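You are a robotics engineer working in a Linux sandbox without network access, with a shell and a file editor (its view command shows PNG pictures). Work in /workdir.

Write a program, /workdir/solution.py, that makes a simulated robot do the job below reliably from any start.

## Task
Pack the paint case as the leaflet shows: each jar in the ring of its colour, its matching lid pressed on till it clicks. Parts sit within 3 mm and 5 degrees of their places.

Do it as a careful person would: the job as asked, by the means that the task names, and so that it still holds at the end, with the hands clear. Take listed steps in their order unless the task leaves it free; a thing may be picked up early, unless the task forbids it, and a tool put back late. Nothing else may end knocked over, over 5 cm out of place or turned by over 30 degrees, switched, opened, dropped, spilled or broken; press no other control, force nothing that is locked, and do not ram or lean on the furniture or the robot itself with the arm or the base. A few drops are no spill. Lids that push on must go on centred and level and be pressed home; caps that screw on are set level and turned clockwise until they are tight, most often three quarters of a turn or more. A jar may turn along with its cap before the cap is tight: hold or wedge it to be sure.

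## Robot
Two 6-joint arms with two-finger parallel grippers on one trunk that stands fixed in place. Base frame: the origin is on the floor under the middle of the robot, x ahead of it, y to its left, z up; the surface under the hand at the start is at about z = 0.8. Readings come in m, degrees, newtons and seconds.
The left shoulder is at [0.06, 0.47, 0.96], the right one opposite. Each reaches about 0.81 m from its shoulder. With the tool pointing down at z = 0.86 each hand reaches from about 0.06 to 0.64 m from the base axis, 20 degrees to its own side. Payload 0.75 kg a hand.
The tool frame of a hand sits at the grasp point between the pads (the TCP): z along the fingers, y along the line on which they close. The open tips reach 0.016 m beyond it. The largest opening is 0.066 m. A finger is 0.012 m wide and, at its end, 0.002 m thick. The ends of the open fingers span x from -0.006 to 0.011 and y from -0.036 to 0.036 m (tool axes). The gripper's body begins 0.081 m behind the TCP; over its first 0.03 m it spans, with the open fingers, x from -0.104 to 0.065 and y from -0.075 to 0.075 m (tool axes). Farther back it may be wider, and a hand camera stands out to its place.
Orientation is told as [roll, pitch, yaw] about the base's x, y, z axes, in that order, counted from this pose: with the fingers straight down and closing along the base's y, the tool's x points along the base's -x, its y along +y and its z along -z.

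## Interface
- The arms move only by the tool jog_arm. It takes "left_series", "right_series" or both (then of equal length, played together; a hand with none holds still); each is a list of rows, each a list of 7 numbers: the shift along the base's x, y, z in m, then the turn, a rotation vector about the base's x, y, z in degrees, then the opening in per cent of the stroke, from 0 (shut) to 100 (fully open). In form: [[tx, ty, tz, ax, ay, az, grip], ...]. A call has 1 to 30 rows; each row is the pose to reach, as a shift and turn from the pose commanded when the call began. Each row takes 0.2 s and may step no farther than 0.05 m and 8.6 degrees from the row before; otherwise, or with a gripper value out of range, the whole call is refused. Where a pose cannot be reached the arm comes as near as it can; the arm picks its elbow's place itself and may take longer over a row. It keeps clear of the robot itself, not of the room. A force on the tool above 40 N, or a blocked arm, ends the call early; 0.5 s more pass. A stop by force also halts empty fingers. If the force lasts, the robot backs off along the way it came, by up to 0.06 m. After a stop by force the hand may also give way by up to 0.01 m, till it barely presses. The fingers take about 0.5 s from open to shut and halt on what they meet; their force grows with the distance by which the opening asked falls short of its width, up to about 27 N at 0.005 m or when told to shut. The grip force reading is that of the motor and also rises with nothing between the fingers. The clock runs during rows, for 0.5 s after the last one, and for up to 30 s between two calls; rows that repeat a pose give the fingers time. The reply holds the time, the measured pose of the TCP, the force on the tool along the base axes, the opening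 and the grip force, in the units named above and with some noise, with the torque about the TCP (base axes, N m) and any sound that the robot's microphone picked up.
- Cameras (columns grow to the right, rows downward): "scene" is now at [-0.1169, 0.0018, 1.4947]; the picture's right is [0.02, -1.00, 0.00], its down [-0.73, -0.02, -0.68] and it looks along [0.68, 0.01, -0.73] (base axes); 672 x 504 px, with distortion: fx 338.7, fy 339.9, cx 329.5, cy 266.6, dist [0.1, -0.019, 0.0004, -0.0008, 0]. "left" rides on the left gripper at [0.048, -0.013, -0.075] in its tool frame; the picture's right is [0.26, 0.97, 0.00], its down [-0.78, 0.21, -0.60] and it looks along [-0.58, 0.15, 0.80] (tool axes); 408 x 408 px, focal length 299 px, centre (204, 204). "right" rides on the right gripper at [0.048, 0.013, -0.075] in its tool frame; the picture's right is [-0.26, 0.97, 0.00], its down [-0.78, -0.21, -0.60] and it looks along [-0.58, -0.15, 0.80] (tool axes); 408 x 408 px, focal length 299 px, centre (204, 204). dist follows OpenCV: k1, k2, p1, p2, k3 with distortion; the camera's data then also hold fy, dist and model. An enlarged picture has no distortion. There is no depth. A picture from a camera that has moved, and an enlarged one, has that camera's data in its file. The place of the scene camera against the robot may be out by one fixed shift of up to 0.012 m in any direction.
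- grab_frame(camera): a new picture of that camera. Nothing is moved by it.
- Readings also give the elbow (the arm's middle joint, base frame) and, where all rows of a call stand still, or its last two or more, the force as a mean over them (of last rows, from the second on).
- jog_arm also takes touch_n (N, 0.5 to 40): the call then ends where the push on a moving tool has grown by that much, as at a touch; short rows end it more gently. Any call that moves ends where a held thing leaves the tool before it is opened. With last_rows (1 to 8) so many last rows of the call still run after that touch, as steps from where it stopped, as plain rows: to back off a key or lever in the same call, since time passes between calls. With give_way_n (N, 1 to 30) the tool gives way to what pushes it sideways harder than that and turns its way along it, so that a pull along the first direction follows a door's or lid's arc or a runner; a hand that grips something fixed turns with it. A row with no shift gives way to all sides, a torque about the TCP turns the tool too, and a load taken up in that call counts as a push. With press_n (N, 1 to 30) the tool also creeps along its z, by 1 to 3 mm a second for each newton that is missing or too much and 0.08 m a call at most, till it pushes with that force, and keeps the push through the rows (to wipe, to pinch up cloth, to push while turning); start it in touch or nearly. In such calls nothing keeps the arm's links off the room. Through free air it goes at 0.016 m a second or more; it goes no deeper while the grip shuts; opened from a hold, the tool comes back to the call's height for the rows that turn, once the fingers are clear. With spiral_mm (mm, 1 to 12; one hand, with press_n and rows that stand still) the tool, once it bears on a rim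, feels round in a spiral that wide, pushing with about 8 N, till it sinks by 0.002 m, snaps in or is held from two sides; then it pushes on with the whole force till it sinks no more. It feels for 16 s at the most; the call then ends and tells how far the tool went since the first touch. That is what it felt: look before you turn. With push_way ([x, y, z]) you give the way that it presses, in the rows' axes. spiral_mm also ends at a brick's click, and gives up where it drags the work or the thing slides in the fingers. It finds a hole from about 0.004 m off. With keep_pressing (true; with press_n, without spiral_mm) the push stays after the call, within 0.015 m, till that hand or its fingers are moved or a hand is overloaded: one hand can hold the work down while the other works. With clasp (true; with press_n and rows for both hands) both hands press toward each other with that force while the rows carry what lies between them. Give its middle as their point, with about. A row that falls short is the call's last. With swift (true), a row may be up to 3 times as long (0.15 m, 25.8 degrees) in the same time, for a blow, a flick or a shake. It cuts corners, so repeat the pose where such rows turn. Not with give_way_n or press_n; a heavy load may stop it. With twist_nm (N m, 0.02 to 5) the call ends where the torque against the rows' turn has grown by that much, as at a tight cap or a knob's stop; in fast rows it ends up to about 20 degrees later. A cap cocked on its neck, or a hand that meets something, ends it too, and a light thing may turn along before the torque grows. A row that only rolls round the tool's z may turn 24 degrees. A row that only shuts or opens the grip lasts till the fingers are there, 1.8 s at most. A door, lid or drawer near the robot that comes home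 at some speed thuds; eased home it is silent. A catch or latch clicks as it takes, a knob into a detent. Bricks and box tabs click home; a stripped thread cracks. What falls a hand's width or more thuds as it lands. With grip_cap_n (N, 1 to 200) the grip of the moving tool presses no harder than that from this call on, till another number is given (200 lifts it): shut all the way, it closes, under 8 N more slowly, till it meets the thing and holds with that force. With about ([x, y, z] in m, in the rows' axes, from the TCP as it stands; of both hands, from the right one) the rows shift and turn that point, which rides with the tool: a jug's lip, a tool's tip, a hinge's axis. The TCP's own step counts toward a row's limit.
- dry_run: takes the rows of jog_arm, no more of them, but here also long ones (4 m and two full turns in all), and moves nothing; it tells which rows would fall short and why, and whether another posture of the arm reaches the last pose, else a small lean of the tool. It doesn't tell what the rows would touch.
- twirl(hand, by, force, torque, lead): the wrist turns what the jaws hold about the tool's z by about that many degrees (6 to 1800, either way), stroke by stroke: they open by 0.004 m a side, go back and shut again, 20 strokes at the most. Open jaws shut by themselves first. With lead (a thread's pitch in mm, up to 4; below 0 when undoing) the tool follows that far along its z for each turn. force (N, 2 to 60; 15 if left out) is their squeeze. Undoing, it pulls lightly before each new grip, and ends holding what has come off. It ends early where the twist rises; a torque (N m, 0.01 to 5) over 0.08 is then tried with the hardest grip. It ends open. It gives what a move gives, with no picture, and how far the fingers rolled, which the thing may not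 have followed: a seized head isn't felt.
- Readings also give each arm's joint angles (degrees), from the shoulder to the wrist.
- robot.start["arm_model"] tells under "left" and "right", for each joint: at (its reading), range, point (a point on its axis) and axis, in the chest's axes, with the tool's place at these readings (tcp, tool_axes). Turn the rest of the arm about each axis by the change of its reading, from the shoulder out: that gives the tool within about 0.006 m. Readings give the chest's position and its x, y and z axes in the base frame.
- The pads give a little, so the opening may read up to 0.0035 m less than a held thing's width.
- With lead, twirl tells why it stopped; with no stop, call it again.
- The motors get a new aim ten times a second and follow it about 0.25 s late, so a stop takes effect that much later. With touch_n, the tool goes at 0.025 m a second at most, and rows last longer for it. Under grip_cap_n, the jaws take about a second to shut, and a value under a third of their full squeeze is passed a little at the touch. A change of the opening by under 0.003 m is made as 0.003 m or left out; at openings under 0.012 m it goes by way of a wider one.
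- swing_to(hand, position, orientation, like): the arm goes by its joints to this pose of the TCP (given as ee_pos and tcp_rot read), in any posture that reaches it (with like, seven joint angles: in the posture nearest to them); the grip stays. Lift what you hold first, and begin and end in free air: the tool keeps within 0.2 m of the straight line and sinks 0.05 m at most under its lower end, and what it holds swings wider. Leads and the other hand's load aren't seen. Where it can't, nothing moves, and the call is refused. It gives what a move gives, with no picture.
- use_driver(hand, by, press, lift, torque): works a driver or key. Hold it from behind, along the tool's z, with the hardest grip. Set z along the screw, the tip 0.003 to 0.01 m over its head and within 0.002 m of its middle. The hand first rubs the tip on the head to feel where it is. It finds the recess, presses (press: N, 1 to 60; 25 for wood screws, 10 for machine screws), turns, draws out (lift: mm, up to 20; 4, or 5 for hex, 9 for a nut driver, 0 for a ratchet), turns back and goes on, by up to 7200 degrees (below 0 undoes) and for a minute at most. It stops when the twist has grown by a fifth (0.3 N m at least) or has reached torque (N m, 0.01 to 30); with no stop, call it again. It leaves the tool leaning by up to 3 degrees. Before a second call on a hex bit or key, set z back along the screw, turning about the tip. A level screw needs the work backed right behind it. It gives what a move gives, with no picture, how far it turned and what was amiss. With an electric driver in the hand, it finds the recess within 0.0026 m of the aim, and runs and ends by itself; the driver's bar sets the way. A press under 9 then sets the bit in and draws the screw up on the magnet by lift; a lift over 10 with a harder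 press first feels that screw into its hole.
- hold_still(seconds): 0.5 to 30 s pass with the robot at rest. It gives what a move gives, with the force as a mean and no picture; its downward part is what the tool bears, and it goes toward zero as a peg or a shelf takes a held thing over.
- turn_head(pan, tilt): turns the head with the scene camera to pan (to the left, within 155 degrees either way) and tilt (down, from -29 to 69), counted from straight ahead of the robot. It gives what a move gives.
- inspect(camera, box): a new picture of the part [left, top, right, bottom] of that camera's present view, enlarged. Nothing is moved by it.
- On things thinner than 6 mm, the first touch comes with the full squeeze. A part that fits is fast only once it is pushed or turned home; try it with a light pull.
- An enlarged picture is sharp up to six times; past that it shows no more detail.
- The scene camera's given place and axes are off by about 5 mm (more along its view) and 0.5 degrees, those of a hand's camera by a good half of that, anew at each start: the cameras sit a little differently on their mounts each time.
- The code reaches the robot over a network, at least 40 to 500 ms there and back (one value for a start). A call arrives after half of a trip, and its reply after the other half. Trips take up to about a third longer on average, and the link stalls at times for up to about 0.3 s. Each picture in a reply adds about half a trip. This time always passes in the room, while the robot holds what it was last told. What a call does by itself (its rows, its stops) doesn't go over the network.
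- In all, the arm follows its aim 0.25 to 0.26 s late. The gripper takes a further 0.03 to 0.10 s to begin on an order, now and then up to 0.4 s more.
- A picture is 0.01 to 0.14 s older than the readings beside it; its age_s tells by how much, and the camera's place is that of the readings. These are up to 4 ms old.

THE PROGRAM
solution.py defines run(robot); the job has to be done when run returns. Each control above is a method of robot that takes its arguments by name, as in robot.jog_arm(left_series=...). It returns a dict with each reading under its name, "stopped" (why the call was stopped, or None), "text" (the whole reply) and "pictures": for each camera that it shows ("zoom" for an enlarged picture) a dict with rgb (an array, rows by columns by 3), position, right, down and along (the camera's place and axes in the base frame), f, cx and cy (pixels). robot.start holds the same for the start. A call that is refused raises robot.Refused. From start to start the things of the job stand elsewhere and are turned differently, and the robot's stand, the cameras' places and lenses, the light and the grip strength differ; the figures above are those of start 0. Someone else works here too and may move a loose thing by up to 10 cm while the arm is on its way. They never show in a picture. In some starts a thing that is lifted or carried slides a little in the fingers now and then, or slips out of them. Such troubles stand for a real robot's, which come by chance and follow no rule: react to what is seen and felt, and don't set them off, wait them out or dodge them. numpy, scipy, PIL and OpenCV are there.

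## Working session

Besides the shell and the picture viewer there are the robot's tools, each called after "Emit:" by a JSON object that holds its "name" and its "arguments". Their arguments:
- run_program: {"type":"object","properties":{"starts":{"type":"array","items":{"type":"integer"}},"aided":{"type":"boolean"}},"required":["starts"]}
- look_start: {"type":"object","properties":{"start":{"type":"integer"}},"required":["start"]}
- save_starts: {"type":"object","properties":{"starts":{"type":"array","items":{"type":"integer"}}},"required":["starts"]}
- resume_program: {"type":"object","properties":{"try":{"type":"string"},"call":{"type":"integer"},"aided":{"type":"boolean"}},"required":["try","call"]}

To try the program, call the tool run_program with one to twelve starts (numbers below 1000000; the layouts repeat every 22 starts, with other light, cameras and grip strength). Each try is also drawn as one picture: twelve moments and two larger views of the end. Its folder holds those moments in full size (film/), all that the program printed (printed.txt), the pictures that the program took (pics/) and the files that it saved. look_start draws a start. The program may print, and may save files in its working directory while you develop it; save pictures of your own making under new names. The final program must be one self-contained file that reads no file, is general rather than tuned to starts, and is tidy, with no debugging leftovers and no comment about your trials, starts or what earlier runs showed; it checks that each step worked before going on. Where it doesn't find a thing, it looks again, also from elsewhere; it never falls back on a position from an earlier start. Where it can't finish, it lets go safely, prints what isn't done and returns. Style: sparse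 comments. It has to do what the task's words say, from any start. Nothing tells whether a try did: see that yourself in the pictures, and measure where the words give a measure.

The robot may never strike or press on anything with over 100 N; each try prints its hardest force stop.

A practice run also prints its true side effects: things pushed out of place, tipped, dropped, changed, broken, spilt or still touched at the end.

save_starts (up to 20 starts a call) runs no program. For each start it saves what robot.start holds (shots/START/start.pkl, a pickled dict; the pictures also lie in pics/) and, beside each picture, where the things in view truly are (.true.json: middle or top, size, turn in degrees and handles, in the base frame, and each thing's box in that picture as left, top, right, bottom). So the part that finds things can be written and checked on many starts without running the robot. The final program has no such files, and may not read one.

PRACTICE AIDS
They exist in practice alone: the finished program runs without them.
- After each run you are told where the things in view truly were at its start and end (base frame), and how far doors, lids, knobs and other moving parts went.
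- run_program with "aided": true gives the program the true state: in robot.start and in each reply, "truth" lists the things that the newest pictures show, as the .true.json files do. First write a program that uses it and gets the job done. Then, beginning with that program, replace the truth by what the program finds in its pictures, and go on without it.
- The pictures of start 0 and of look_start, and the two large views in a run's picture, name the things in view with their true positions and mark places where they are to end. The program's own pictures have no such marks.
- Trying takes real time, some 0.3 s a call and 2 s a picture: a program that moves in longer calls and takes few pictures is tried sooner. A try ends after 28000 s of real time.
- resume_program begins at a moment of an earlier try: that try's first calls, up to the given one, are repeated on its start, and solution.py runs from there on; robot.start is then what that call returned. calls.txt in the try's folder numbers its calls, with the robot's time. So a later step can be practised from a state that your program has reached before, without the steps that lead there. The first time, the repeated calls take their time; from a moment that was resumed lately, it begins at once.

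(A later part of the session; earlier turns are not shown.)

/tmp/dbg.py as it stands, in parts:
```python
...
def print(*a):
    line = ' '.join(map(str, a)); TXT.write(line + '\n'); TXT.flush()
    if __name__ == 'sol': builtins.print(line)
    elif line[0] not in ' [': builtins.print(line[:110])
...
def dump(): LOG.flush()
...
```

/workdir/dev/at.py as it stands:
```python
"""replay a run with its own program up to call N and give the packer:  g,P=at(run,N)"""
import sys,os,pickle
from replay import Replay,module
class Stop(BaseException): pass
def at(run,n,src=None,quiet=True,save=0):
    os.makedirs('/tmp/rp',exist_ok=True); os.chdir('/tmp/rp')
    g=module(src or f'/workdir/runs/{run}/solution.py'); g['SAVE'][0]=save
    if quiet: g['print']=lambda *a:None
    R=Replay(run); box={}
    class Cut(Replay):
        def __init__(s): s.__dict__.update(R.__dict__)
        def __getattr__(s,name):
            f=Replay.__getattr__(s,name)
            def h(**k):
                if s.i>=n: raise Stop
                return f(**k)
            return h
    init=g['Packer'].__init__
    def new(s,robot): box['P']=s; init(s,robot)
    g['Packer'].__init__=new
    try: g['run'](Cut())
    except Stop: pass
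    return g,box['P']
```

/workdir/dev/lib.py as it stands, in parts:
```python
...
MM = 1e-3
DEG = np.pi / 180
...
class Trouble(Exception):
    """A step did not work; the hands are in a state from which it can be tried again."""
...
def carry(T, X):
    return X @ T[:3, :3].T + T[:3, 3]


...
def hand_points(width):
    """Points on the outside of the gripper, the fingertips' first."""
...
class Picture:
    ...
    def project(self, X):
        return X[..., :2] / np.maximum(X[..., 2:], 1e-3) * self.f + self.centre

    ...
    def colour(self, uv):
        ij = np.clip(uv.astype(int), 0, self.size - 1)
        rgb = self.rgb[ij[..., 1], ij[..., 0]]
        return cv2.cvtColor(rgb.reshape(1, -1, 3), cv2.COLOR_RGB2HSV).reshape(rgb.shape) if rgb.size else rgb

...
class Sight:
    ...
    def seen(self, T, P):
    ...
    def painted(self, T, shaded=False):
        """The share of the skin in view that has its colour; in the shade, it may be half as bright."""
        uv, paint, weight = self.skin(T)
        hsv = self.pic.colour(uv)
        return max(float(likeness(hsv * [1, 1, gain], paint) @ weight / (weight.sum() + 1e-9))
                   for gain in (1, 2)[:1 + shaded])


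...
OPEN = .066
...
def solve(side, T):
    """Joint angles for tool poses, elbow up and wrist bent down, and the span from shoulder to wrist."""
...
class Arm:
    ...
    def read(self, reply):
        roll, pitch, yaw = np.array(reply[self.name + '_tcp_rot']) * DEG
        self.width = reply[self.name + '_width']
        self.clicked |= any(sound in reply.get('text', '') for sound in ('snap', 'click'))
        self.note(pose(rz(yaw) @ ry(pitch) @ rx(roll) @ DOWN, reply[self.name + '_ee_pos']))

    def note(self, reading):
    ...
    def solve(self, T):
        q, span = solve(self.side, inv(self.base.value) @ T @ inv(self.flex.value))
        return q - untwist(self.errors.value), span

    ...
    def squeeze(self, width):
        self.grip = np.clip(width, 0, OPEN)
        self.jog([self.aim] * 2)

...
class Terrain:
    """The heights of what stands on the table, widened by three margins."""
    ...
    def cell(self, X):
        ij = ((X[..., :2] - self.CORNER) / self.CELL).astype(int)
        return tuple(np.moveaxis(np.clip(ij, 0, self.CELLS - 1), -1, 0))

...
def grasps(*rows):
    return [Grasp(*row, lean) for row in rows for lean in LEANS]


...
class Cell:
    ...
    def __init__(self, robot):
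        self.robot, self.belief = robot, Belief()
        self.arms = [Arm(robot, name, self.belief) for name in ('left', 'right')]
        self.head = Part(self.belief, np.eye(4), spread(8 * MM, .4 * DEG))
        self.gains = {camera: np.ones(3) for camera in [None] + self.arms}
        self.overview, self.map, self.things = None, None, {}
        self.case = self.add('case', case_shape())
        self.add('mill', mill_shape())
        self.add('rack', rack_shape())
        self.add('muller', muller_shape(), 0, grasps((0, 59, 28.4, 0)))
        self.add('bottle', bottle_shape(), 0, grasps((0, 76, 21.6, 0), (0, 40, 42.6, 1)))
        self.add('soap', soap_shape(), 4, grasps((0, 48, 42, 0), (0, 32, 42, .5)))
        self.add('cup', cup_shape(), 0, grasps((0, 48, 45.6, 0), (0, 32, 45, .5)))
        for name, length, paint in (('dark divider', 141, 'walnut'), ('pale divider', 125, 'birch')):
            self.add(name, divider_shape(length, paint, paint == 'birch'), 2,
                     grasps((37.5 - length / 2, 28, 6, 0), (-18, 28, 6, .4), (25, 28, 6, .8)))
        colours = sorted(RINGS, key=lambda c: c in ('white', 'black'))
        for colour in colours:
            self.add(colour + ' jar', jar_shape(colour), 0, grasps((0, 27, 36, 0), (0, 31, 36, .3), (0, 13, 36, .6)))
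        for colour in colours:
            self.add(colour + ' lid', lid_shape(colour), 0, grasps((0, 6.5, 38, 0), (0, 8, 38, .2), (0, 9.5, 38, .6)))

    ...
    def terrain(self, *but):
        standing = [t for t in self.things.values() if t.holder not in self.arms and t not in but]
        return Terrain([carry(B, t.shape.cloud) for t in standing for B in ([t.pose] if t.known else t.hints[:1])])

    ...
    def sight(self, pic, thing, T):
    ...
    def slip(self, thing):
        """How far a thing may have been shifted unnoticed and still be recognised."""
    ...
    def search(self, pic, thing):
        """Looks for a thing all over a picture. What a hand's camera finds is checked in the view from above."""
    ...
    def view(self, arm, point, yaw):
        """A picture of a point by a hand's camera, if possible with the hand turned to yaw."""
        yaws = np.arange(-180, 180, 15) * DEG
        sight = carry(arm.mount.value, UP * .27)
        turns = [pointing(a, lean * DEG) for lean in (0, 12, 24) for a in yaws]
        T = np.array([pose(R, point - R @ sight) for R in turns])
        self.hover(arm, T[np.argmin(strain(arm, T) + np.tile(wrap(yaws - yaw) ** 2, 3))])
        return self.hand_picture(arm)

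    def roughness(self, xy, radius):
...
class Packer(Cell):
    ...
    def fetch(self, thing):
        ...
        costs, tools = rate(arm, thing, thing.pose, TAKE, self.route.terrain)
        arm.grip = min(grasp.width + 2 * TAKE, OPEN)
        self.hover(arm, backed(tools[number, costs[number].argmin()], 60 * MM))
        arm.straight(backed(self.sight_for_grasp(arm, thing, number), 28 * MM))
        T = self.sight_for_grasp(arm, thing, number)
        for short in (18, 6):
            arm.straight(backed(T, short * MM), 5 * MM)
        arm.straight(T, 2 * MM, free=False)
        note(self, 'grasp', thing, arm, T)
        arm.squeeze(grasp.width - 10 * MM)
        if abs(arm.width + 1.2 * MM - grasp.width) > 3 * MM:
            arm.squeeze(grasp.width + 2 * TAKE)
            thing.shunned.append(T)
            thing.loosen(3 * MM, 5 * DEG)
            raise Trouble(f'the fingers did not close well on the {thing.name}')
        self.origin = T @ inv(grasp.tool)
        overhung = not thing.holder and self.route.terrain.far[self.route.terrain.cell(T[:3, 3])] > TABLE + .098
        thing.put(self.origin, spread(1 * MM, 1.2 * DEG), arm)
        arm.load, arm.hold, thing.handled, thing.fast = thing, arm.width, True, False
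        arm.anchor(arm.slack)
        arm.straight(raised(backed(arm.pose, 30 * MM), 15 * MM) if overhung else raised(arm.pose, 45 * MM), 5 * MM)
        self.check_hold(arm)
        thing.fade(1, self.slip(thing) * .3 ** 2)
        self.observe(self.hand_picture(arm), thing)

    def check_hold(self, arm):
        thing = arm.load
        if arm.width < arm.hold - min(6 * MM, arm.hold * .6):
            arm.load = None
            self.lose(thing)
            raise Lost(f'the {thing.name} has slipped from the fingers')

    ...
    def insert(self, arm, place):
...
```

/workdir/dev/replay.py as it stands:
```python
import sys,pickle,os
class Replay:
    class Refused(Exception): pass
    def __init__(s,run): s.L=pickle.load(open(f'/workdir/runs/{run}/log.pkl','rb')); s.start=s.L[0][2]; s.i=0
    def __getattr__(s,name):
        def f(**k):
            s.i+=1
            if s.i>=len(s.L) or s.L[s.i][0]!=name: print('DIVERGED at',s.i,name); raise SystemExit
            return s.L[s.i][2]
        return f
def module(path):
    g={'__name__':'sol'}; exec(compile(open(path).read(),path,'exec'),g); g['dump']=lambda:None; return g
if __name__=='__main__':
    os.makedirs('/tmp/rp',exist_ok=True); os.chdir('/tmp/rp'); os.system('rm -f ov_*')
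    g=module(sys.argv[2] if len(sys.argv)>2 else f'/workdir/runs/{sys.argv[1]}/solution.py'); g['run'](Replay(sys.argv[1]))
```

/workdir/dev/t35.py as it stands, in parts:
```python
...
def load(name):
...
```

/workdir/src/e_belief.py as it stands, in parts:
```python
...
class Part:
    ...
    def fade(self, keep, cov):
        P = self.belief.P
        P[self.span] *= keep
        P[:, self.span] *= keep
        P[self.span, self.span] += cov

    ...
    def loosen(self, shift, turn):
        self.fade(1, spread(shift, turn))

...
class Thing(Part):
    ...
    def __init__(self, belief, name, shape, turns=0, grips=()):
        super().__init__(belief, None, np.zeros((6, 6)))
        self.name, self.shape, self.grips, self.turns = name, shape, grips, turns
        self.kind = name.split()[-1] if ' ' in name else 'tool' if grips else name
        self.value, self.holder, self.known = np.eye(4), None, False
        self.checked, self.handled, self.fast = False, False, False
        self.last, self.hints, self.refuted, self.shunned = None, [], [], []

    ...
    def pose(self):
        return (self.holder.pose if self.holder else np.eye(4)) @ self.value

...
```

```bash
cd /workdir && python3 dev/mont.py 033_start563 124-132 1085-1091; grep -n -A14 "^\[1085\]" runs/033_start563/log.txt | cut -c1-200; sed -n '/^\[1085\]/,$p' runs/033_start563/log.txt | grep -v search | cut -c1-170 | head -40; python3 - <<'E'
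import pickle
L=pickle.load(open('/workdir/runs/033_start563/log.pkl','rb'))
for i in list(range(102,110))+list(range(128,140)):
    n,k,r=L[i]
    t=[(x['centre'],x['tilt'],x['foot_top_z']) for x in r.get('truth',[]) if 'muller' in x['name']]
    if n=='jog_arm': print(i,t,r.get('right_ee_pos'),r.get('right_wrist_force'),r['right_width'],[l for l in r['text'].splitlines() if 'heard' in l])
E
cat src/h_plan.py; grep -n -A8 "def muller_shape" src/c_models.py
```

```text
283:[1085] fetch muller right cost 7.5 lean 112 pinch [ 0.  0. 59.] tilt 100 stops 226 t=1764 clock=1593
284-  [1092] grasp muller [ 2.23  0.25  9.42  0.13 -0.99 -0.06] lean 14 z 0.8235
285-the right arm was stopped: stopped in row 5 (right hand): the held thing left the tool; the commanded pose is now the measured one
286-  search s muller [(0.8, 100, (590, -387)), (0.8, 100, (589, -386)), (0.79, 100, (589, -386))]
287-  search r muller [(0.79, 100, (595, -390)), (0.79, 100, (595, -390)), (0.79, 100, (595, -390))]
288-[1115] fetch muller right cost 7.5 lean 112 pinch [ 0.  0. 59.] tilt 100 stops 217 t=1802 clock=1629
289-  [1122] grasp muller [ 0.77  0.23  2.66 -0.42 -0.33  0.11] lean 13 z 0.8236
290-  [1125] deliver muller cost 6.0 stop 144 w 27.2 [ 0.71 -0.71  0.    0.44 -0.28  0.82]
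291-  [1134] sunk muller [171.25 -57.85  14.78 -38.89  42.07   0.  ] true@1134 [198.2  -34.08 -18.55] tilt 96
292-[1137] fetch muller right cost 2.7 lean 40 pinch [ 0.  0. 59.] tilt 91 stops 1 t=1830 clock=1663
293-the muller has to be taken in another way
294-[1151] fetch muller right cost 7.0 lean 100 pinch [ 0.  0. 59.] tilt 99 stops 199 t=1852 clock=1686
295-  [1158] grasp muller [-0.05 -0.96 -0.27 -0.02 -0.31 -0.01] lean 0 z 0.8311
296-  [1161] deliver muller cost 5.8 stop 157 w 27.2 [ 0.    1.    0.    0.52 -0.46  0.82]
297-  [1172] sunk muller [351.5    9.    12.59  -1.88 -57.26   0.  ] true@1172 [314.84  10.88 -19.55] tilt 99
[1085] fetch muller right cost 7.5 lean 112 pinch [ 0.  0. 59.] tilt 100 stops 226 t=1764 clock=1593
  [1092] grasp muller [ 2.23  0.25  9.42  0.13 -0.99 -0.06] lean 14 z 0.8235
the right arm was stopped: stopped in row 5 (right hand): the held thing left the tool; the commanded pose is now the measured one
[1115] fetch muller right cost 7.5 lean 112 pinch [ 0.  0. 59.] tilt 100 stops 217 t=1802 clock=1629
  [1122] grasp muller [ 0.77  0.23  2.66 -0.42 -0.33  0.11] lean 13 z 0.8236
  [1125] deliver muller cost 6.0 stop 144 w 27.2 [ 0.71 -0.71  0.    0.44 -0.28  0.82]
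  [1134] sunk muller [171.25 -57.85  14.78 -38.89  42.07   0.  ] true@1134 [198.2  -34.08 -18.55] tilt 96
[1137] fetch muller right cost 2.7 lean 40 pinch [ 0.  0. 59.] tilt 91 stops 1 t=1830 clock=1663
the muller has to be taken in another way
[1151] fetch muller right cost 7.0 lean 100 pinch [ 0.  0. 59.] tilt 99 stops 199 t=1852 clock=1686
  [1158] grasp muller [-0.05 -0.96 -0.27 -0.02 -0.31 -0.01] lean 0 z 0.8311
  [1161] deliver muller cost 5.8 stop 157 w 27.2 [ 0.    1.    0.    0.52 -0.46  0.82]
  [1172] sunk muller [351.5    9.    12.59  -1.88 -57.26   0.  ] true@1172 [314.84  10.88 -19.55] tilt 99
[1184] fetch muller right cost 7.0 lean 100 pinch [ 0.  0. 59.] tilt 100 stops 208 t=1896 clock=1729
  [1191] grasp muller [ 1.43 -0.07 -0.33  0.02 -0.15 -0.21] lean 3 z 0.8309
  [1194] deliver muller cost 5.7 stop 152 w 27.2 [-0.   -1.    0.    0.51 -0.29  0.82]
  [1204] sunk muller [183.41  12.66  14.16   2.3   57.25   0.  ] true@1204 [219.79  11.19 -18.55] tilt 98
[1207] fetch muller right cost 2.6 lean 40 pinch [ 0.  0. 59.] tilt 91 stops 1 t=1928 clock=1767
the muller has to be taken in another way
[1210] fetch muller right cost 2.9 lean 48 pinch [ 0.  0. 59.] tilt 94 stops 1 t=1933 clock=1775
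  [1217] grasp muller [ 0.63 -1.92  0.96  0.16 -0.09 -0.09] lean 48 z 0.8270
  [1220] deliver muller cost 1.2 stop 0 w 27.2 
  [1228] ready muller [-0.68  0.25 41.62  0.25 -0.04  0.  ] lean 51
  [1229] peck muller 40 ok [-0.16  0.84 36.18  0.3  -0.13  0.  ]
  [1233] sunk muller [-0.02 -0.33  1.61 -0.03 -0.13  0.  ] true@1233 [ 0.23 -1.15  2.45] tilt 1
  [1236] placed muller [ 0.35 -0.28 -0.07 -0.02 -0.07  0.  ] true@1236 [ 0.27 -0.15 -0.55] tilt 0
  [1245] review muller [ 0.5  -0.27  0.12  0.33 -0.29  0.  ] true@1245 [ 0.27 -0.15 -0.55] tilt 0
  [1245] review bottle [ 0.87 -0.97  0.24 -0.33  0.39  0.  ] true@1245 [ 1.3  -0.35 -0.1 ] tilt 0
  [1245] review soap [-0.19 -0.45  0.46  0.94 -0.47 -1.03] true@1245 [-0.12  0.66 -0.  ] tilt 0
  [1245] review cup [ 0.16  0.44  1.2  -0.27  0.07  0.  ] true@1245 [0.84 0.79 0.5 ] tilt 0
  [1245] review yellow lid [-0.35 -0.82  1.07  3.57  0.49  0.  ] true@1245 [ 0.08 -0.49 -0.3 ] tilt 0
  [1245] review red lid [ 0.04 -0.11  0.16  3.33  0.9   0.  ] true@1245 [ 0.13  0.02 -0.3 ] tilt 0
  [1245] review green lid [-0.7  -0.72  0.67  3.41  0.7   0.  ] 
  [1245] review blue lid [0.23 0.31 0.36 4.54 0.77 0.  ] 
  [1245] review white lid [ 0.26 -0.54  1.56 -0.29  0.43  0.  ] true@1245 [ 0.72  0.01 -0.3 ] tilt 0
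  [1245] review black lid [ 0.25  0.86  0.37  3.32 -0.15  0.  ] 
  [1252] review muller [ 0.5  -0.23  0.3   0.49 -0.32  0.  ] true@1252 [ 0.27 -0.15 -0.55] tilt 0
  [1252] review bottle [ 0.84 -0.89  0.21 -0.27  0.42  0.  ] true@1252 [ 1.3  -0.35 -0.1 ] tilt 0
  [1252] review soap [-0.2  -0.46  0.6   0.99 -0.53 -0.98] true@1252 [-0.12  0.66 -0.  ] tilt 0
  [1252] review cup [ 0.21  0.47  1.26 -0.21  0.03  0.  ] true@1252 [0.84 0.79 0.5 ] tilt 0
102 [([0.533, -0.5, 0.841], 19, [0.796, 0.885])] [0.5325, -0.5103, 0.8777] [1.6, 0.0, 4.2] 0.0408 []
103 [([0.533, -0.5, 0.841], 19, [0.796, 0.885])] [0.5323, -0.511, 0.8717] [-1.2, 0.2, 3.4] 0.0408 []
104 [([0.533, -0.5, 0.841], 20, [0.796, 0.886])] [0.5326, -0.5116, 0.8711] [1.7, 0.7, 5.2] 0.0268 []
105 [([0.533, -0.501, 0.883], 20, [0.839, 0.928])] [0.5327, -0.5115, 0.9137] [2.7, 0.7, -8.7] 0.0268 []
107 [([0.643, -0.392, 0.818], 99, [0.782, 0.855])] [0.5584, -0.3554, 0.9442] [-4.4, -0.4, -1.2] 0.0168 []
108 [([0.643, -0.392, 0.818], 99, [0.782, 0.855])] [0.2996, -0.4988, 1.1265] [8.6, -1.4, 5.6] 0.0168 []
128 [([0.643, -0.392, 0.818], 99, [0.782, 0.855])] [0.6529, -0.3946, 0.8728] [-15.0, -1.7, 2.1] 0.0408 []
130 [([0.643, -0.392, 0.818], 99, [0.782, 0.855])] [0.6597, -0.3933, 0.8523] [-19.5, -2.8, 1.3] 0.0408 []
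132 [([0.643, -0.392, 0.818], 99, [0.782, 0.855])] [0.6627, -0.3928, 0.8438] [-19.1, -1.9, 1.3] 0.0408 []
133 [([0.643, -0.392, 0.818], 99, [0.782, 0.855])] [0.6664, -0.3929, 0.8357] [-18.4, -1.7, 6.2] 0.0408 []
134 [([0.643, -0.392, 0.818], 99, [0.782, 0.855])] [0.6698, -0.3925, 0.8355] [-17.0, -1.9, 11.3] 0.0408 []
135 [([0.643, -0.389, 0.819], 100, [0.782, 0.855])] [0.6709, -0.3898, 0.8354] [8.6, 1.8, 14.9] 0.0252 []
136 [([0.641, -0.39, 0.818], 99, [0.783, 0.854])] [0.6689, -0.3911, 0.843] [13.0, 1.5, 1.3] 0.0184 []
137 [([0.641, -0.39, 0.818], 99, [0.783, 0.854])] [0.6681, -0.3907, 0.8857] [4.5, 0.6, -5.8] 0.0184 []
138 [([0.641, -0.39, 0.818], 99, [0.783, 0.854])] [0.3034, -0.4981, 1.1359] [8.7, -1.2, 4.8] 0.0184 []


# ---------------------------------------------------------------- planning

NEVER, BLOCKED, CROWDED, RELAY = 1e3, 70, 6, 3
TAKE, LET_GO = 6 * MM, 4 * MM
LEANS = np.array([0] + [sign * a for a in (8, 16, 24, 32, 40, 48, 56, 70, 80, 90, 100, 112) for sign in (1, -1)]) * DEG


class Terrain:
    """The heights of what stands on the table, widened by three margins."""
    CELL, LAYER, CORNER, CELLS = 2 * MM, 15 * MM, np.array([0, -.9]), np.array([480, 900])

    def __init__(self, clouds):
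        z = np.zeros(self.CELLS, np.float32)
        for X in clouds:
            np.maximum.at(z, self.cell(X), X[:, 2])
        self.tight, self.wide, self.far = (
            cv2.dilate(z, cv2.getStructuringElement(cv2.MORPH_ELLIPSE if n > 3 else cv2.MORPH_RECT, (n, n)))
            for n in (3, 9, 25))

    def cell(self, X):
        ij = ((X[..., :2] - self.CORNER) / self.CELL).astype(int)
        return tuple(np.moveaxis(np.clip(ij, 0, self.CELLS - 1), -1, 0))

    def depth(self):
        """For each layer of height, how far sideways a cell lies inside what stands there."""
        return np.array([cv2.distanceTransform((self.wide > TABLE + k * self.LAYER).astype(np.uint8), cv2.DIST_L2, 3)
                         for k in range(8)]) * self.CELL

    def shortfall(self, X):
        """How much higher these points would have to be to clear all that stands near them."""
        return (np.maximum(self.far[self.cell(X)], TABLE + .03) - X[..., 2]).max()

    def cost(self, T, width, ground):
        """How badly the gripper crowds things at these poses."""
        P = hand_points(width)
        X = P @ T[:, :3, :3].transpose(0, 2, 1) + T[:, None, :3, 3]
        cell, z, body = self.cell(X), X[..., 2], P[:, 2] < -.065
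        hard = np.where(body, self.wide[cell] + 3 * MM, self.tight[cell]) - z
        layer = np.clip((z - TABLE) / self.LAYER, 0, 7).astype(int)
        hard = np.minimum(hard, self.depth[(layer, *cell)] - 5 * MM * ~body)
        soft = np.where(body, self.far[cell] + 12 * MM, self.wide[cell] + 2 * MM) - z
        low = (ground + np.where(body, 12 * MM, 1 * MM) - z).max(1)
        return (ramp(soft.max(1), 0, 10 * MM) * 1.5 + ramp(low, -1.5 * MM, 0) * .3 + (low > 0) * NEVER
                + (hard.max(1) > 0) * (CROWDED + 1000 * hard.max(1)))


def strain(arm, T):
    """How awkward these tool poses are for an arm."""
    q, span = arm.solve(T)
    inside = ((q > RANGES[:, 0] + 5 * DEG) & (q < RANGES[:, 1] - 5 * DEG)).all(-1)
    ok = inside & (span < STRETCH - .002) & (span > .22) & (q[..., 4] > 10 * DEG) & (abs(q[..., 3]) < 130 * DEG)
    lean = np.arccos(np.clip(-T[..., 2, 2], -1, 1))
    return (NEVER * ~ok + 1.5 * ramp(span, .545, STRETCH) ** 2 + 2 * ramp(q[..., 4], 35 * DEG, 10 * DEG) ** 2
            + .3 * (q[..., 5] / np.pi) ** 2 + (q[..., 5] / np.pi) ** 8 + .4 * (lean / (30 * DEG)) ** 2)


def backed(T, distance):
    return shifted(T, -T[..., :3, 2] * distance)


def spins(thing):
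    n = thing.turns or 36
    return np.array([pose(rz(2 * np.pi * k / n)) for k in range(n)])


def levelled(thing, B):
    """A round thing's pose, turned about its axis so that its y lies level."""
    return B if thing.turns or tilt(B) < DEG else B @ pose(rz(heading(B[2])))


def ground_under(thing, B):
    """How high the wood beside a resting thing may be: one that leans does so on a board's edge."""
    return carry(B, thing.shape.cloud)[:, 2].min() + (BOARD - MM if tilt(B) > 7 * DEG else 0)


class Grasp:
    """A way to hold a thing, but for a turn about the thing's axis."""

    def __init__(self, along, height, width, penalty, lean):
        R = pointing(0, lean)
        self.tool = pose(R, np.array([along, 0, height]) * MM - R @ PINCH)
        self.width = width * MM
        self.cost = penalty + .3 * min(abs(lean) / (30 * DEG), 2) ** 2


def ease(arm, T, opening, terrain, ground):
    """The cost of bringing the gripper to each of these poses."""
    cost = np.maximum(strain(arm, T), strain(arm, raised(backed(T, 25 * MM), 20 * MM)) - .5) + 3 * T[..., 2, 1] ** 2
    ok = cost < NEVER
    if ok.any():
        cost[ok] += terrain.cost(T[ok], min(opening, OPEN), ground)
    return cost


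def reluctance(thing, T):
    """The cost of turning the tool in a way that has gone wrong with this thing before."""
    return sum(1.2 * ramp((T[..., :3, :3] * S[:3, :3]).sum((-2, -1)), 2.2, 3) for S in thing.shunned[-3:])


def rate(arm, thing, B, margin, terrain):
    """The cost of each grasp, in each of its spins, of a thing that rests at B; and the tool's poses."""
    tools = levelled(thing, B) @ spins(thing) @ np.array([g.tool for g in thing.grips])[:, None]
    widths, costs = np.array([g.width for g in thing.grips]), np.zeros(tools.shape[:2])
    for width in set(widths):
        costs[widths == width] = ease(arm, tools[widths == width], width + 2 * margin, terrain, ground_under(thing, B))
    return costs + reluctance(thing, tools), tools


class Route:
    """The cheapest way for a thing to the first of some stops; at the others it may be set down and taken anew."""

    def __init__(self, arms, thing, stops, terrain):
        self.arms, self.thing, self.stops, self.terrain = arms, thing, stops, terrain
        self.own = np.array([g.cost for g in thing.grips])
        rates = np.array([[rate(arm, thing, B, LET_GO, terrain)[0].min(1) for arm in arms] for B, _ in stops])
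        tolls = np.array([toll for _, toll in stops])
        self.resting = np.where(np.arange(len(stops)) == 0, 0, np.inf)
        for _ in range(4):
            self.held = (rates + self.resting[:, None, None]).min(0)
            self.resting[1:] = (tolls + (rates + self.own + self.held).min((1, 2)))[1:]

    def start(self):
        """The cost of the whole way from where the thing rests, the arm that takes it and the grasp's number."""
        total = self.own + self.held + [rate(arm, self.thing, self.thing.pose, TAKE, self.terrain)[0].min(1)
                                        for arm in self.arms]
        a, g = np.unravel_index(total.argmin(), total.shape)
        return total.min(), self.arms[a], g

    def next_stop(self, arm):
        """For the thing as it is held: the cost of the rest of the way, the stop's number and the spin."""
        thing = self.thing
        opening, total = arm.width + 2 * LET_GO, np.zeros((len(self.stops), len(spins(thing))))
        for k, (B, _) in enumerate(self.stops):
            T = B @ spins(thing) @ inv(thing.value)
            total[k] = (self.resting[k] + reluctance(thing, T)
                        + ease(arm, T, opening, self.terrain, ground_under(thing, B) - 1.5 * MM))
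        stop, spin = np.unravel_index(total.argmin(), total.shape)
        return total.min(), stop, spins(thing)[spin]
75:def muller_shape():
76-    return Shape().lathe([(r, z, 'teal', 1, 0) for r, z in (
77-        (0, 0), (21.3, 0), (22.6, 1.5), (22.6, 11.4), (11, 26.9), (11, 52.2), (13.8, 57.7), (14.6, 62), (13.7, 66.5),
78-        (11.5, 70.8), (8, 73.1), (0, 73.1))]).done()
79-
80-
81-def bottle_shape():
82-    body = [(0, 0, .5), (20, 0, .3), (21.4, 2, .4), (21.2, 50, 1), (19.9, 54, 1), (15.6, 60, 1), (9, 66, 1)]
83-    return Shape().lathe([(r, z, 'amber', trust, 0) for r, z, trust in body] + [
```

View /tmp/m.jpg

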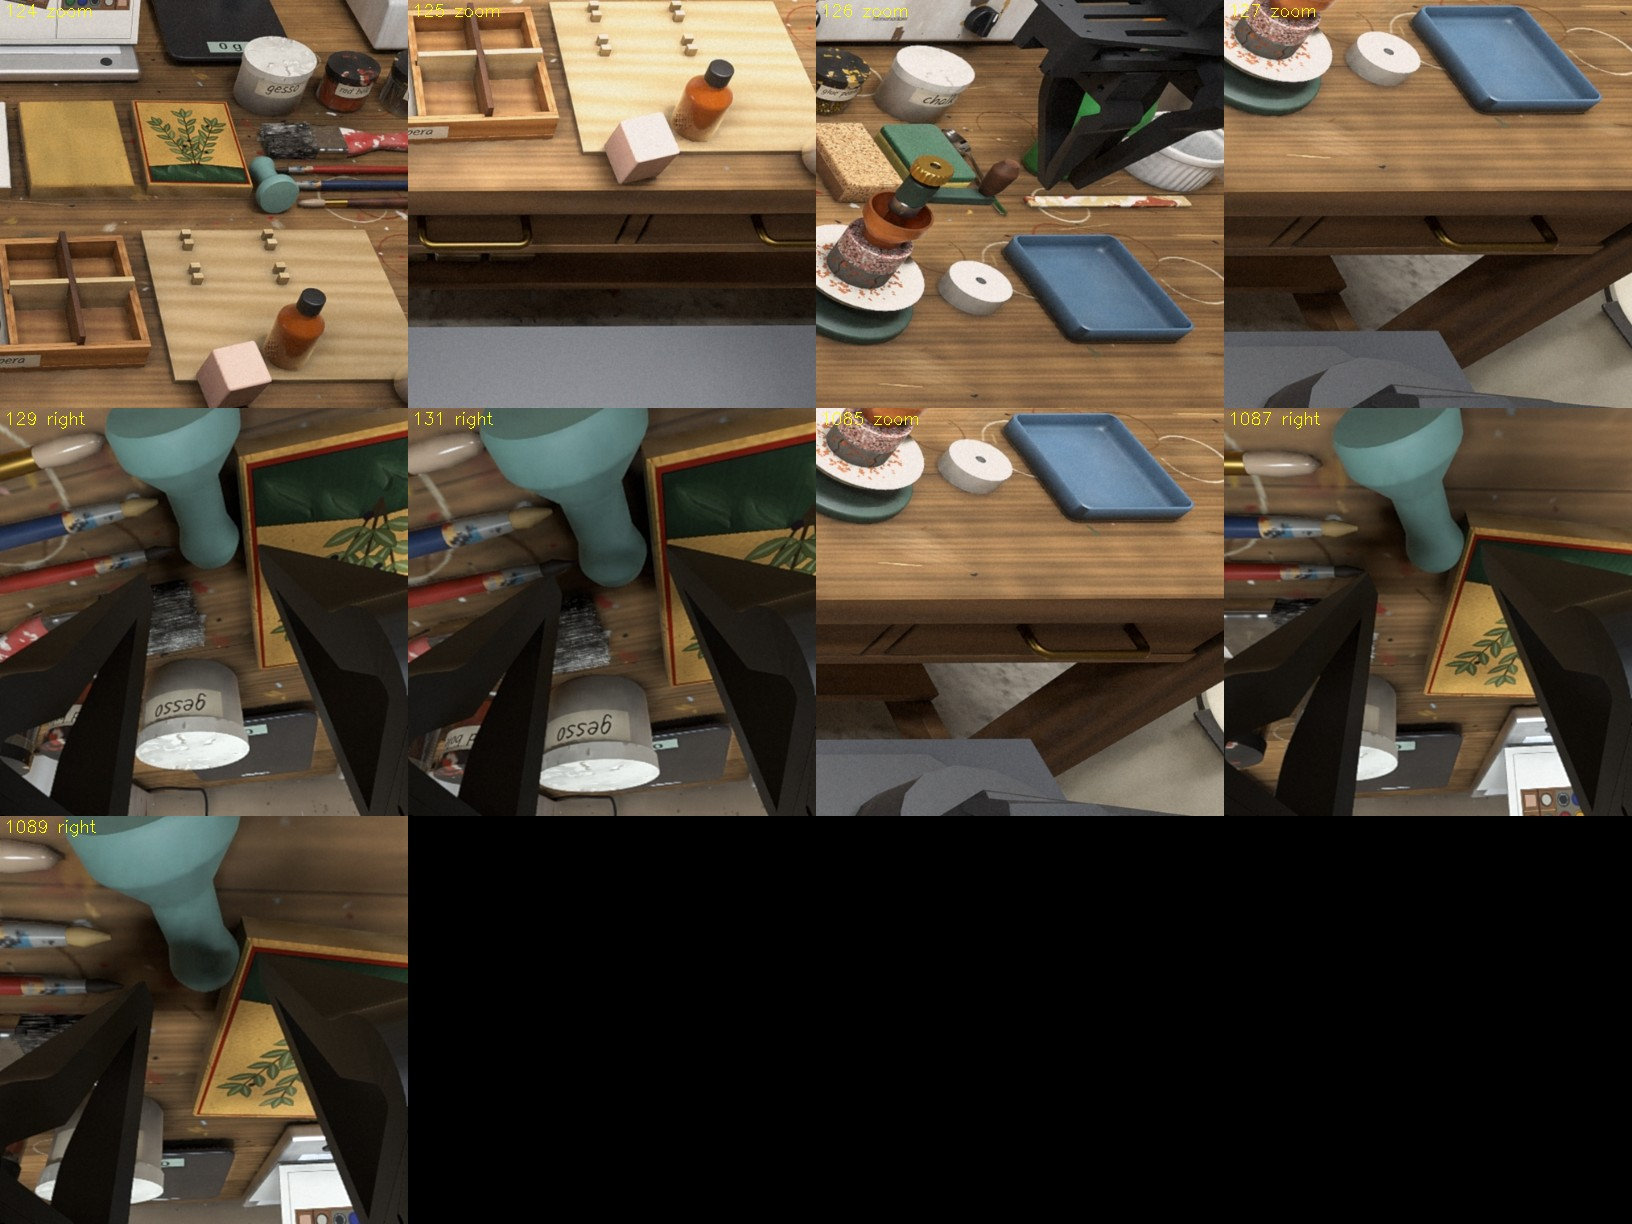

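```bash
cd /workdir && cat > dev/t40.py <<'E'
"""colours and shares of the pale divider in replays"""
import sys,os,pickle,re,numpy as np
sys.path.insert(0,'/workdir/dev')
import at as A, replay
for run in sys.argv[1:]:
    txt=open(f'/workdir/runs/{run}/log.txt').read()
    n=int(re.search(r'\[(\d+)\] placed pale',txt)[1])
    if n>170: n=170
    rec=[]
    def module(path):
        g=replay.module(path)
        def trace(cell,pic,thing,sight,T,d,S,share,there):
            if thing.name!='pale divider': return
            T2=T@g['twist'](d); P=thing.shape.patches
            facing=(P[:,3:6]*g['unit'](g['inv'](T2)[:3,3]-P[:,:3])).sum(1); P=P[facing>.15]; P=P[sight.seen(T2,P[:,:3])]
            hsv=pic.colour(pic.project(g['carry'](T2,P[:,:3]))); top=P[:,5]>.5
            rec.append(dict(n=cell.robot.n,cam=pic.arm.name if pic.arm else 'scene',held=thing.holder in cell.arms,share=share,there=there,paint=sight.painted(T2),top=hsv[top],side=hsv[~top],gain=cell.gains[pic.arm].copy(),mah=float(np.sqrt(d@np.linalg.solve(S,d)))))
        g['trace']=trace; return g
    A.module=module
    try: A.at(run,n)
    except SystemExit: pass
    pickle.dump(rec,open(f'/tmp/pd_{run}.pkl','wb'))
E
cd dev; R=$(cd ../runs; ls -d 02[5-7]_*/log.pkl 03[23]_*/log.pkl | sed 's/.log.pkl//'); echo $R | wc -w; (export OMP_NUM_THREADS=1 OPENBLAS_NUM_THREADS=1; echo $R | xargs -n1 -P2 python3 t40.py > /tmp/t40.out 2>&1; echo done >> /tmp/t40.out) &
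cd /workdir; grep -h " grasp " runs/02[4-7]*/log.txt runs/03[23]*/log.txt | python3 -c "
import sys,re,numpy as np
z=[]
for l in sys.stdin:
    m=re.search(r'grasp (.*?) \[(.*?)\] lean (\d+)',l); v=list(map(float,m[2].split())); z.append((v[2],m[1],m[3]))
a=np.array([x[0] for x in z]); print(len(a),np.percentile(a,[1,5,50,95,97,99])); print(sorted(z)[-45:])"
```

```text
36
860 [-2.1192 -1.3215 -0.07    1.241   2.2123  9.95  ]
[(1.17, 'muller', '8'), (1.24, 'pale divider', '32'), (1.26, 'red jar', '24'), (1.35, 'green jar', '8'), (1.37, 'blue lid', '0'), (1.37, 'green jar', '0'), (1.37, 'red jar', '24'), (1.41, 'pale divider', '0'), (1.45, 'green jar', '0'), (1.48, 'dark divider', '24'), (1.53, 'bottle', '16'), (1.55, 'pale divider', '48'), (1.58, 'dark divider', '0'), (1.81, 'pale divider', '45'), (1.9, 'yellow jar', '16'), (2.08, 'dark divider', '8'), (2.11, 'green jar', '8'), (2.13, 'red jar', '50'), (2.21, 'pale divider', '43'), (2.22, 'pale divider', '16'), (2.39, 'green lid', '0'), (2.54, 'red lid', '16'), (2.66, 'dark divider', '22'), (2.66, 'muller', '13'), (2.85, 'yellow lid', '8'), (3.12, 'black lid', '8'), (3.43, 'red lid', '16'), (4.06, 'pale divider', '16'), (9.42, 'muller', '14'), (9.63, 'muller', '14'), (9.71, 'muller', '13'), (9.71, 'muller', '14'), (9.73, 'pale divider', '16'), (9.76, 'muller', '13'), (9.85, 'muller', '13'), (9.95, 'muller', '14'), (9.95, 'muller', '14'), (9.99, 'muller', '14'), (10.04, 'muller', '14'), (10.09, 'muller', '13'), (10.16, 'muller', '14'), (10.33, 'muller', '14'), (10.55, 'pale divider', '24'), (17.17, 'pale divider', '22'), (18.05, 'pale divider', '29')]
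```

```bash
cd /workdir && sed -n '/^def corners/,$p' src/c_models.py; sleep 500; cat /tmp/t40.out | tail -3; ls /tmp/pd_*.pkl | wc -l
```

```text
def corners(rows, side, width):
    return np.array([(x, side * (width / MM / 2 + y), z) for z, *rest in rows for x in rest[:2] for y in rest[2:]])


def finger_shape(width):
    s = Shape()
    for side in (-1, 1):
        s.hull(corners(FINGER, side, width)).hull(corners(KNUCKLE, side, width))
        b, _, a, c, B, D, A, C = corners([FINGER[0], (-35, -19.1, 19.2, 4.8, 22.8)], side, width)
        inward, near, far = np.array([0, -side, 0]), unit(np.cross(A - a, C - a)), unit(np.cross(B - b, D - b))
        near, far, out = near * np.sign(near[0]), -far * np.sign(far[0]), unit(np.cross(C - c, D - c))
        s.line(c, C, near, out * np.sign(out[1]) * side, 'black').line(b, B, far, inward, 'black')
        s.line(a, b, UP, inward, 'black').line(a, c, UP, near, 'black')
    return s.done()


def solid(boxes):
    s = Shape(6 * MM)
    for lo, hi in boxes:
        s.block(lo, hi, 'black', edges=True)
    return s.done()


HAND_SHAPE = solid(HAND)
LINK_SHAPE = solid([((-35, -35, -20), (35, 35, 320))])


def hand_points(width):
    """Points on the outside of the gripper, the fingertips' first."""
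    rows = [FINGER[0] + (FINGER[1] - FINGER[0]) * s for s in (0, .1, .22, .36, .52, .74, 1)] + list(KNUCKLE[1:3])
    rings = [corners([row], side, width) for row in rows for side in (-1, 1)]
    rings += [(ring + ring[[1, 3, 0, 2]]) / 2 for ring in rings[4:]]
    faces = [np.array(list(itertools.product(*(np.linspace(a, b, int((b - a) / 18) + 2) for a, b in zip(lo, hi)))))
             for lo, hi in HAND]
    faces = [f[(f[:, 2] == hi[2]) | ((f[:, 0] == lo[0]) | (f[:, 0] == hi[0])) & (abs(f[:, 1]) == hi[1])]
             for f, (lo, hi) in zip(faces, HAND)]
    return np.vstack(rings + faces) * MM
    n=int(re.search(r'\[(\d+)\] placed pale',txt)[1])
          ~~~~~~~~~~~~~~~~~~~~~~~~~~~~~~~~~~~~~~~^^^
TypeError: 'NoneType' object is not subscriptable
17
```

```bash
cd /workdir && python3 - <<'E'
import sys
sys.path.insert(0,'/workdir/dev'); from ed import sub
sub('e',"self.last, self.hints, self.refuted, self.shunned = None, [], [], []","self.last, self.hints, self.refuted, self.shunned, self.bumps = None, [], [], [], []")
sub('i',"""        return Terrain([carry(B, t.shape.cloud) for t in standing for B in ([t.pose] if t.known else t.hints[:1])])""",
"""        clouds = [carry(B, t.shape.cloud) for t in standing for B in ([t.pose] if t.known else t.hints[:1])]
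        return Terrain(clouds + [X for t in but for X in t.bumps])""")
sub('i',"grasps((0, 59, 28.4, 0))","grasps((0, 59, 28.4, 0), (0, 38, 22, 1.5), (0, 6.5, 45.2, 2))")
sub('i',"""        T = np.array([pose(R, point - R @ sight) for R in turns])
""","""        T = np.array([pose(R, point - R @ sight) for R in turns])
        if not arm.load:
            arm.grip = OPEN
""")
sub('j',"""        note(self, 'grasp', thing, arm, T)
        arm.squeeze(grasp.width - 10 * MM)
""","""        note(self, 'grasp', thing, arm, T)
        if (T - arm.pose)[:3, 3] @ T[:3, 2] > 5.5 * MM:
            thing.bumps.append(carry(arm.pose, hand_points(arm.width)[:16]))
            thing.loosen(2 * MM, 3 * DEG)
            raise Trouble(f'something is in the way of the fingers at the {thing.name}')
        arm.squeeze(grasp.width - 10 * MM)
""")
sub('j',"""        self.check_hold(arm)
        thing.fade(1, self.slip(thing) * .3 ** 2)
""","""        self.check_hold(arm)
        thing.bumps = []
        thing.fade(1, self.slip(thing) * .3 ** 2)
""")
sub('j',"if arm.width < arm.hold - min(6 * MM, arm.hold * .6):","if arm.width < max(arm.hold - 6 * MM, arm.grip + 1.5 * MM):")
E
sleep 420; tail -3 /tmp/t40.out; ls /tmp/pd_*.pkl | wc -l
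```

```text
    n=int(re.search(r'\[(\d+)\] placed pale',txt)[1])
          ~~~~~~~~~~~~~~~~~~~~~~~~~~~~~~~~~~~~~~~^^^
TypeError: 'NoneType' object is not subscriptable
31
```

```bash
sleep 150; cd /workdir; tail -1 /tmp/t40.out; cat > /tmp/s40.py <<'E'
import pickle,glob,numpy as np
np.set_printoptions(precision=2,suppress=True,linewidth=200)
for f in sorted(glob.glob('/tmp/pd_*.pkl')):
    R=pickle.load(open(f,'rb')); pre=[r for r in R if r['cam']!='scene' and not r['held']]
    k=[i for i,r in enumerate(R) if r['held']]
    pre=[r for r in R[:k[0] if k else None] if r['cam']!='scene']
    held=[r for r in R if r['held'] and r['cam']!='scene']
    m=lambda a:np.median(a,0) if len(a) else np.zeros(3)
    r=pre[-2] if len(pre)>1 else pre[-1]
    print(f[8:-4].replace('_start',':').ljust(9),'scene %.2f'%R[0]['share'],'pre',' '.join('%.2f/%.2f%s'%(r['share'],r['paint'],'' if r['there'] else '!') for r in pre[-3:]).ljust(31),'top',m(r['top']),'side',m(r['side']),'scenetop',m(R[0]['top']),'g',r['gain'])
E
python3 /tmp/s40.py
```

```text
done
025:10    scene 0.90 pre 0.89/0.91 0.86/0.94             top [38.4   0.33  0.68] side [35.42  0.71  0.22] scenetop [39.05  0.3   0.78] g [1.35 1.33 1.37]
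025:18    scene 0.88 pre 0.84/0.93 0.90/0.94             top [36.5   0.34  0.7 ] side [34.09  0.72  0.24] scenetop [43.45  0.29  0.76] g [1.32 1.32 1.4 ]
026:20    scene 0.87 pre 0.88/0.75 0.90/0.78             top [43.87  0.33  0.54] side [34.56  0.71  0.18] scenetop [39.43  0.31  0.7 ] g [1.22 1.18 1.1 ]
026:308   scene 0.90 pre 0.59/0.55 0.57/0.24 0.57/0.30   top [50.72  0.28  0.74] side [36.98  0.57  0.25] scenetop [38.6   0.3   0.78] g [1.15 1.29 1.39]
026:309   scene 0.93 pre 0.63/0.85 0.63/0.35 0.65/0.47   top [47.53  0.31  0.54] side [42.93  0.38  0.28] scenetop [36.68  0.33  0.81] g [0.92 1.01 1.07]
026:310   scene 0.89 pre 0.80/0.94 0.79/0.94             top [42.12  0.34  0.6 ] side [37.31  0.73  0.22] scenetop [38.88  0.3   0.78] g [1.16 1.21 1.24]
026:311   scene 0.90 pre 0.74/0.34 0.72/0.32             top [46.92  0.27  0.57] side [38.79  0.54  0.33] scenetop [41.71  0.28  0.78] g [0.81 0.84 0.88]
026:313   scene 0.91 pre 0.59/0.29 0.57/0.38             top [49.94  0.27  0.82] side [42.14  0.43  0.34] scenetop [41.08  0.3   0.79] g [1.06 1.09 1.07]
026:316   scene 0.89 pre 0.90/0.88 0.85/0.95             top [40.44  0.33  0.78] side [34.44  0.66  0.29] scenetop [37.91  0.3   0.84] g [1.33 1.38 1.45]
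026:317   scene 0.88 pre 0.90/0.87 0.86/0.90             top [41.1   0.32  0.66] side [36.26  0.64  0.22] scenetop [36.77  0.31  0.75] g [1.23 1.23 1.2 ]
027:319   scene 0.63 pre 0.71/0.89 0.78/0.79             top [41.21  0.32  0.58] side [33.99  0.62  0.25] scenetop [35.67  0.46  0.49] g [1.15 1.2  1.22]
027:321   scene 0.90 pre 0.89/0.95 0.92/0.94             top [41.26  0.33  0.56] side [35.47  0.68  0.26] scenetop [39.64  0.3   0.78] g [0.99 1.04 1.08]
027:322   scene 0.90 pre 0.88/0.89 0.90/0.94             top [41.69  0.33  0.64] side [36.03  0.7   0.23] scenetop [41.19  0.29  0.72] g [1.32 1.4  1.47]
027:323   scene 0.67 pre 0.73/0.43 0.74/0.48             top [36.6   0.23  0.77] side [34.89  0.66  0.25] scenetop [46.17  0.25  0.76] g [1.08 1.13 1.28]
027:324   scene 0.87 pre 0.34/0.68 0.49/0.70             top [40.72  0.31  0.3 ] side [42.24  0.39  0.19] scenetop [40.86  0.32  0.72] g [1.19 1.24 1.35]
027:325   scene 0.88 pre 0.71/0.48 0.82/0.61             top [44.06  0.28  0.56] side [36.86  0.71  0.16] scenetop [43.92  0.27  0.79] g [1.11 1.2  1.3 ]
027:334   scene 0.84 pre 0.75/0.74 0.82/0.98             top [44.77  0.31  0.9 ] side [42.04  0.38  0.36] scenetop [39.65  0.26  0.76] g [1.22 1.26 1.25]
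027:337   scene 0.92 pre 0.84/0.52 0.82/0.70             top [44.99  0.29  0.63] side [36.76  0.69  0.21] scenetop [41.39  0.28  0.77] g [1.14 1.2  1.27]
032:1024  scene 0.90 pre 0.76/0.84 0.73/0.97             top [41.79  0.32  0.75] side [0. 0. 0.] scenetop [36.28  0.29  0.78] g [1.27 1.28 1.32]
032:337   scene 0.91 pre 0.85/0.68 0.88/0.80             top [43.63  0.29  0.63] side [36.07  0.67  0.22] scenetop [41.43  0.27  0.77] g [1.16 1.21 1.28]
032:440   scene 0.76 pre 0.67/0.29 0.72/0.39             top [47.48  0.27  0.63] side [38.41  0.56  0.36] scenetop [45.    0.25  0.75] g [1.21 1.31 1.47]
032:441   scene 0.89 pre 0.68/0.33 0.72/0.50             top [47.24  0.29  0.56] side [39.16  0.63  0.21] scenetop [33.99  0.31  0.82] g [1.05 1.09 1.13]
032:442   scene 0.90 pre 0.92/0.92 0.84/0.94             top [38.13  0.33  0.68] side [33.5   0.69  0.23] scenetop [38.86  0.31  0.76] g [1.25 1.2  1.2 ]
032:443   scene 0.89 pre 0.73/0.42 0.72/0.42             top [47.08  0.29  0.63] side [38.88  0.55  0.33] scenetop [41.71  0.27  0.77] g [1.17 1.25 1.31]
032:448   scene 0.91 pre 0.89/0.90 0.89/0.93             top [37.56  0.33  0.91] side [34.2   0.71  0.27] scenetop [42.43  0.29  0.78] g [1.58 1.67 1.82]
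032:449   scene 0.88 pre 0.80/0.51 0.81/0.64             top [45.36  0.31  0.71] side [36.3   0.72  0.23] scenetop [38.71  0.3   0.77] g [1.4  1.42 1.43]
033:1024  scene 0.90 pre 0.70/0.91 0.74/0.94             top [40.32  0.32  0.68] side [0. 0. 0.] scenetop [36.91  0.29  0.78] g [1.27 1.28 1.32]
033:337   scene 0.91 pre 0.84/0.52 0.85/0.72             top [44.64  0.28  0.64] side [36.72  0.67  0.22] scenetop [40.95  0.28  0.78] g [1.15 1.21 1.28]
033:550   scene 0.62 pre 0.39/0.94 0.50/0.93 0.27/0.92!  top [35.62  0.37  0.45] side [35.13  0.38  0.43] scenetop [34.36  0.53  0.63] g [1.13 1.32 1.53]
033:551   scene 0.86 pre 0.68/0.92 0.65/0.19 0.68/0.24   top [48.38  0.27  0.55] side [38.15  0.66  0.19] scenetop [39.65  0.27  0.78] g [0.94 1.1  1.22]
033:555   scene 0.84 pre 0.78/0.63 0.77/0.70             top [44.87  0.28  0.79] side [36.35  0.49  0.29] scenetop [43.96  0.25  0.75] g [1.22 1.33 1.43]
033:560   scene 0.92 pre 0.70/0.97 0.72/0.97             top [36.73  0.33  0.69] side [36.91  0.33  0.59] scenetop [39.26  0.31  0.77] g [1.2  1.21 1.26]
033:563   scene 0.87 pre 0.86/0.98 0.86/0.96             top [41.18  0.33  0.63] side [36.24  0.58  0.32] scenetop [40.32  0.29  0.78] g [1.02 1.03 1.02]
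033:570   scene 0.89 pre 0.82/0.94 0.85/0.99             top [42.43  0.32  0.68] side [38.76  0.45  0.31] scenetop [38.04  0.34  0.71] g [1.14 1.17 1.23]
```

```bash
cd /workdir; cat > /tmp/s41.py <<'E'
import pickle,glob,numpy as np
np.set_printoptions(precision=2,suppress=True,linewidth=200)
G={}
for f in sorted(glob.glob('/tmp/pd_*.pkl')):
    if '550' in f: continue
    R=pickle.load(open(f,'rb')); after=False
    for r in R:
        after|=r['held']
        if r['share']>.55:
            k=('scene' if r['cam']=='scene' else 'hand', 'held' if r['held'] else 'case' if after else 'free')
            G.setdefault(k,[]).append(r)
for k,R in G.items():
    print(k,len(R),'share',np.percentile([r['share'] for r in R],[5,25,50]),'paint',np.percentile([r['paint'] for r in R],[5,25,50]))
    for w in('top','side'):
        a=np.vstack([r[w] for r in R]); print('  ',w,*np.percentile(a,[3,10,50,90,97],axis=0).T)
E
python3 /tmp/s41.py
```

```text
('scene', 'free') 54 share [0.79 0.84 0.88] paint [0.91 0.92 0.94]
   top [35.4  36.61 39.71 42.97 45.35] [0.21 0.24 0.29 0.33 0.35] [0.49 0.7  0.78 0.82 0.83]
   side [33.27 33.86 35.18 36.84 38.29] [0.34 0.4  0.44 0.48 0.49] [0.31 0.35 0.44 0.51 0.57]
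('hand', 'free') 79 share [0.58 0.67 0.74] paint [0.22 0.45 0.8 ]
   top [35.68 37.64 43.24 49.87 51.93] [0.23 0.26 0.31 0.35 0.37] [0.34 0.45 0.62 0.79 0.87]
   side [34.4  36.49 40.41 43.24 44.49] [0.3  0.35 0.42 0.59 0.71] [0.18 0.22 0.31 0.4  0.45]
('hand', 'held') 138 share [0.62 0.75 0.82] paint [0.23 0.45 0.66]
   top [33.17 36.11 40.6  45.64 47.71] [0.26 0.29 0.37 0.53 0.68] [0.08 0.13 0.27 0.56 0.65]
   side [30.78 31.77 34.64 38.15 39.26] [0.44 0.46 0.56 0.66 0.72] [0.18 0.23 0.33 0.44 0.49]
('scene', 'case') 4 share [0.84 0.84 0.85] paint [0.95 0.95 0.96]
   top [38.3  38.71 40.48 44.55 45.06] [0.26 0.27 0.29 0.31 0.32] [0.55 0.75 0.78 0.79 0.8 ]
   side [34.66 34.98 35.91 37.4  38.03] [0.37 0.39 0.43 0.47 0.48] [0.38 0.43 0.49 0.54 0.55]
('hand', 'case') 37 share [0.7  0.79 0.87] paint [0.32 0.62 0.86]
   top [35.32 36.9  41.91 46.64 49.22] [0.24 0.27 0.32 0.35 0.36] [0.46 0.52 0.65 0.79 0.89]
   side [31.53 32.43 34.88 36.84 37.66] [0.38 0.39 0.45 0.65 0.74] [0.21 0.25 0.48 0.62 0.64]
('scene', 'held') 105 share [0.88 0.9  0.93] paint [0.83 0.89 0.94]
   top [36.18 37.42 39.   40.54 41.3 ] [0.3  0.32 0.35 0.38 0.44] [0.25 0.34 0.52 0.69 0.78]
   side [30.63 31.41 33.2  35.2  36.14] [0.37 0.39 0.44 0.49 0.57] [0.29 0.36 0.43 0.49 0.53]
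```

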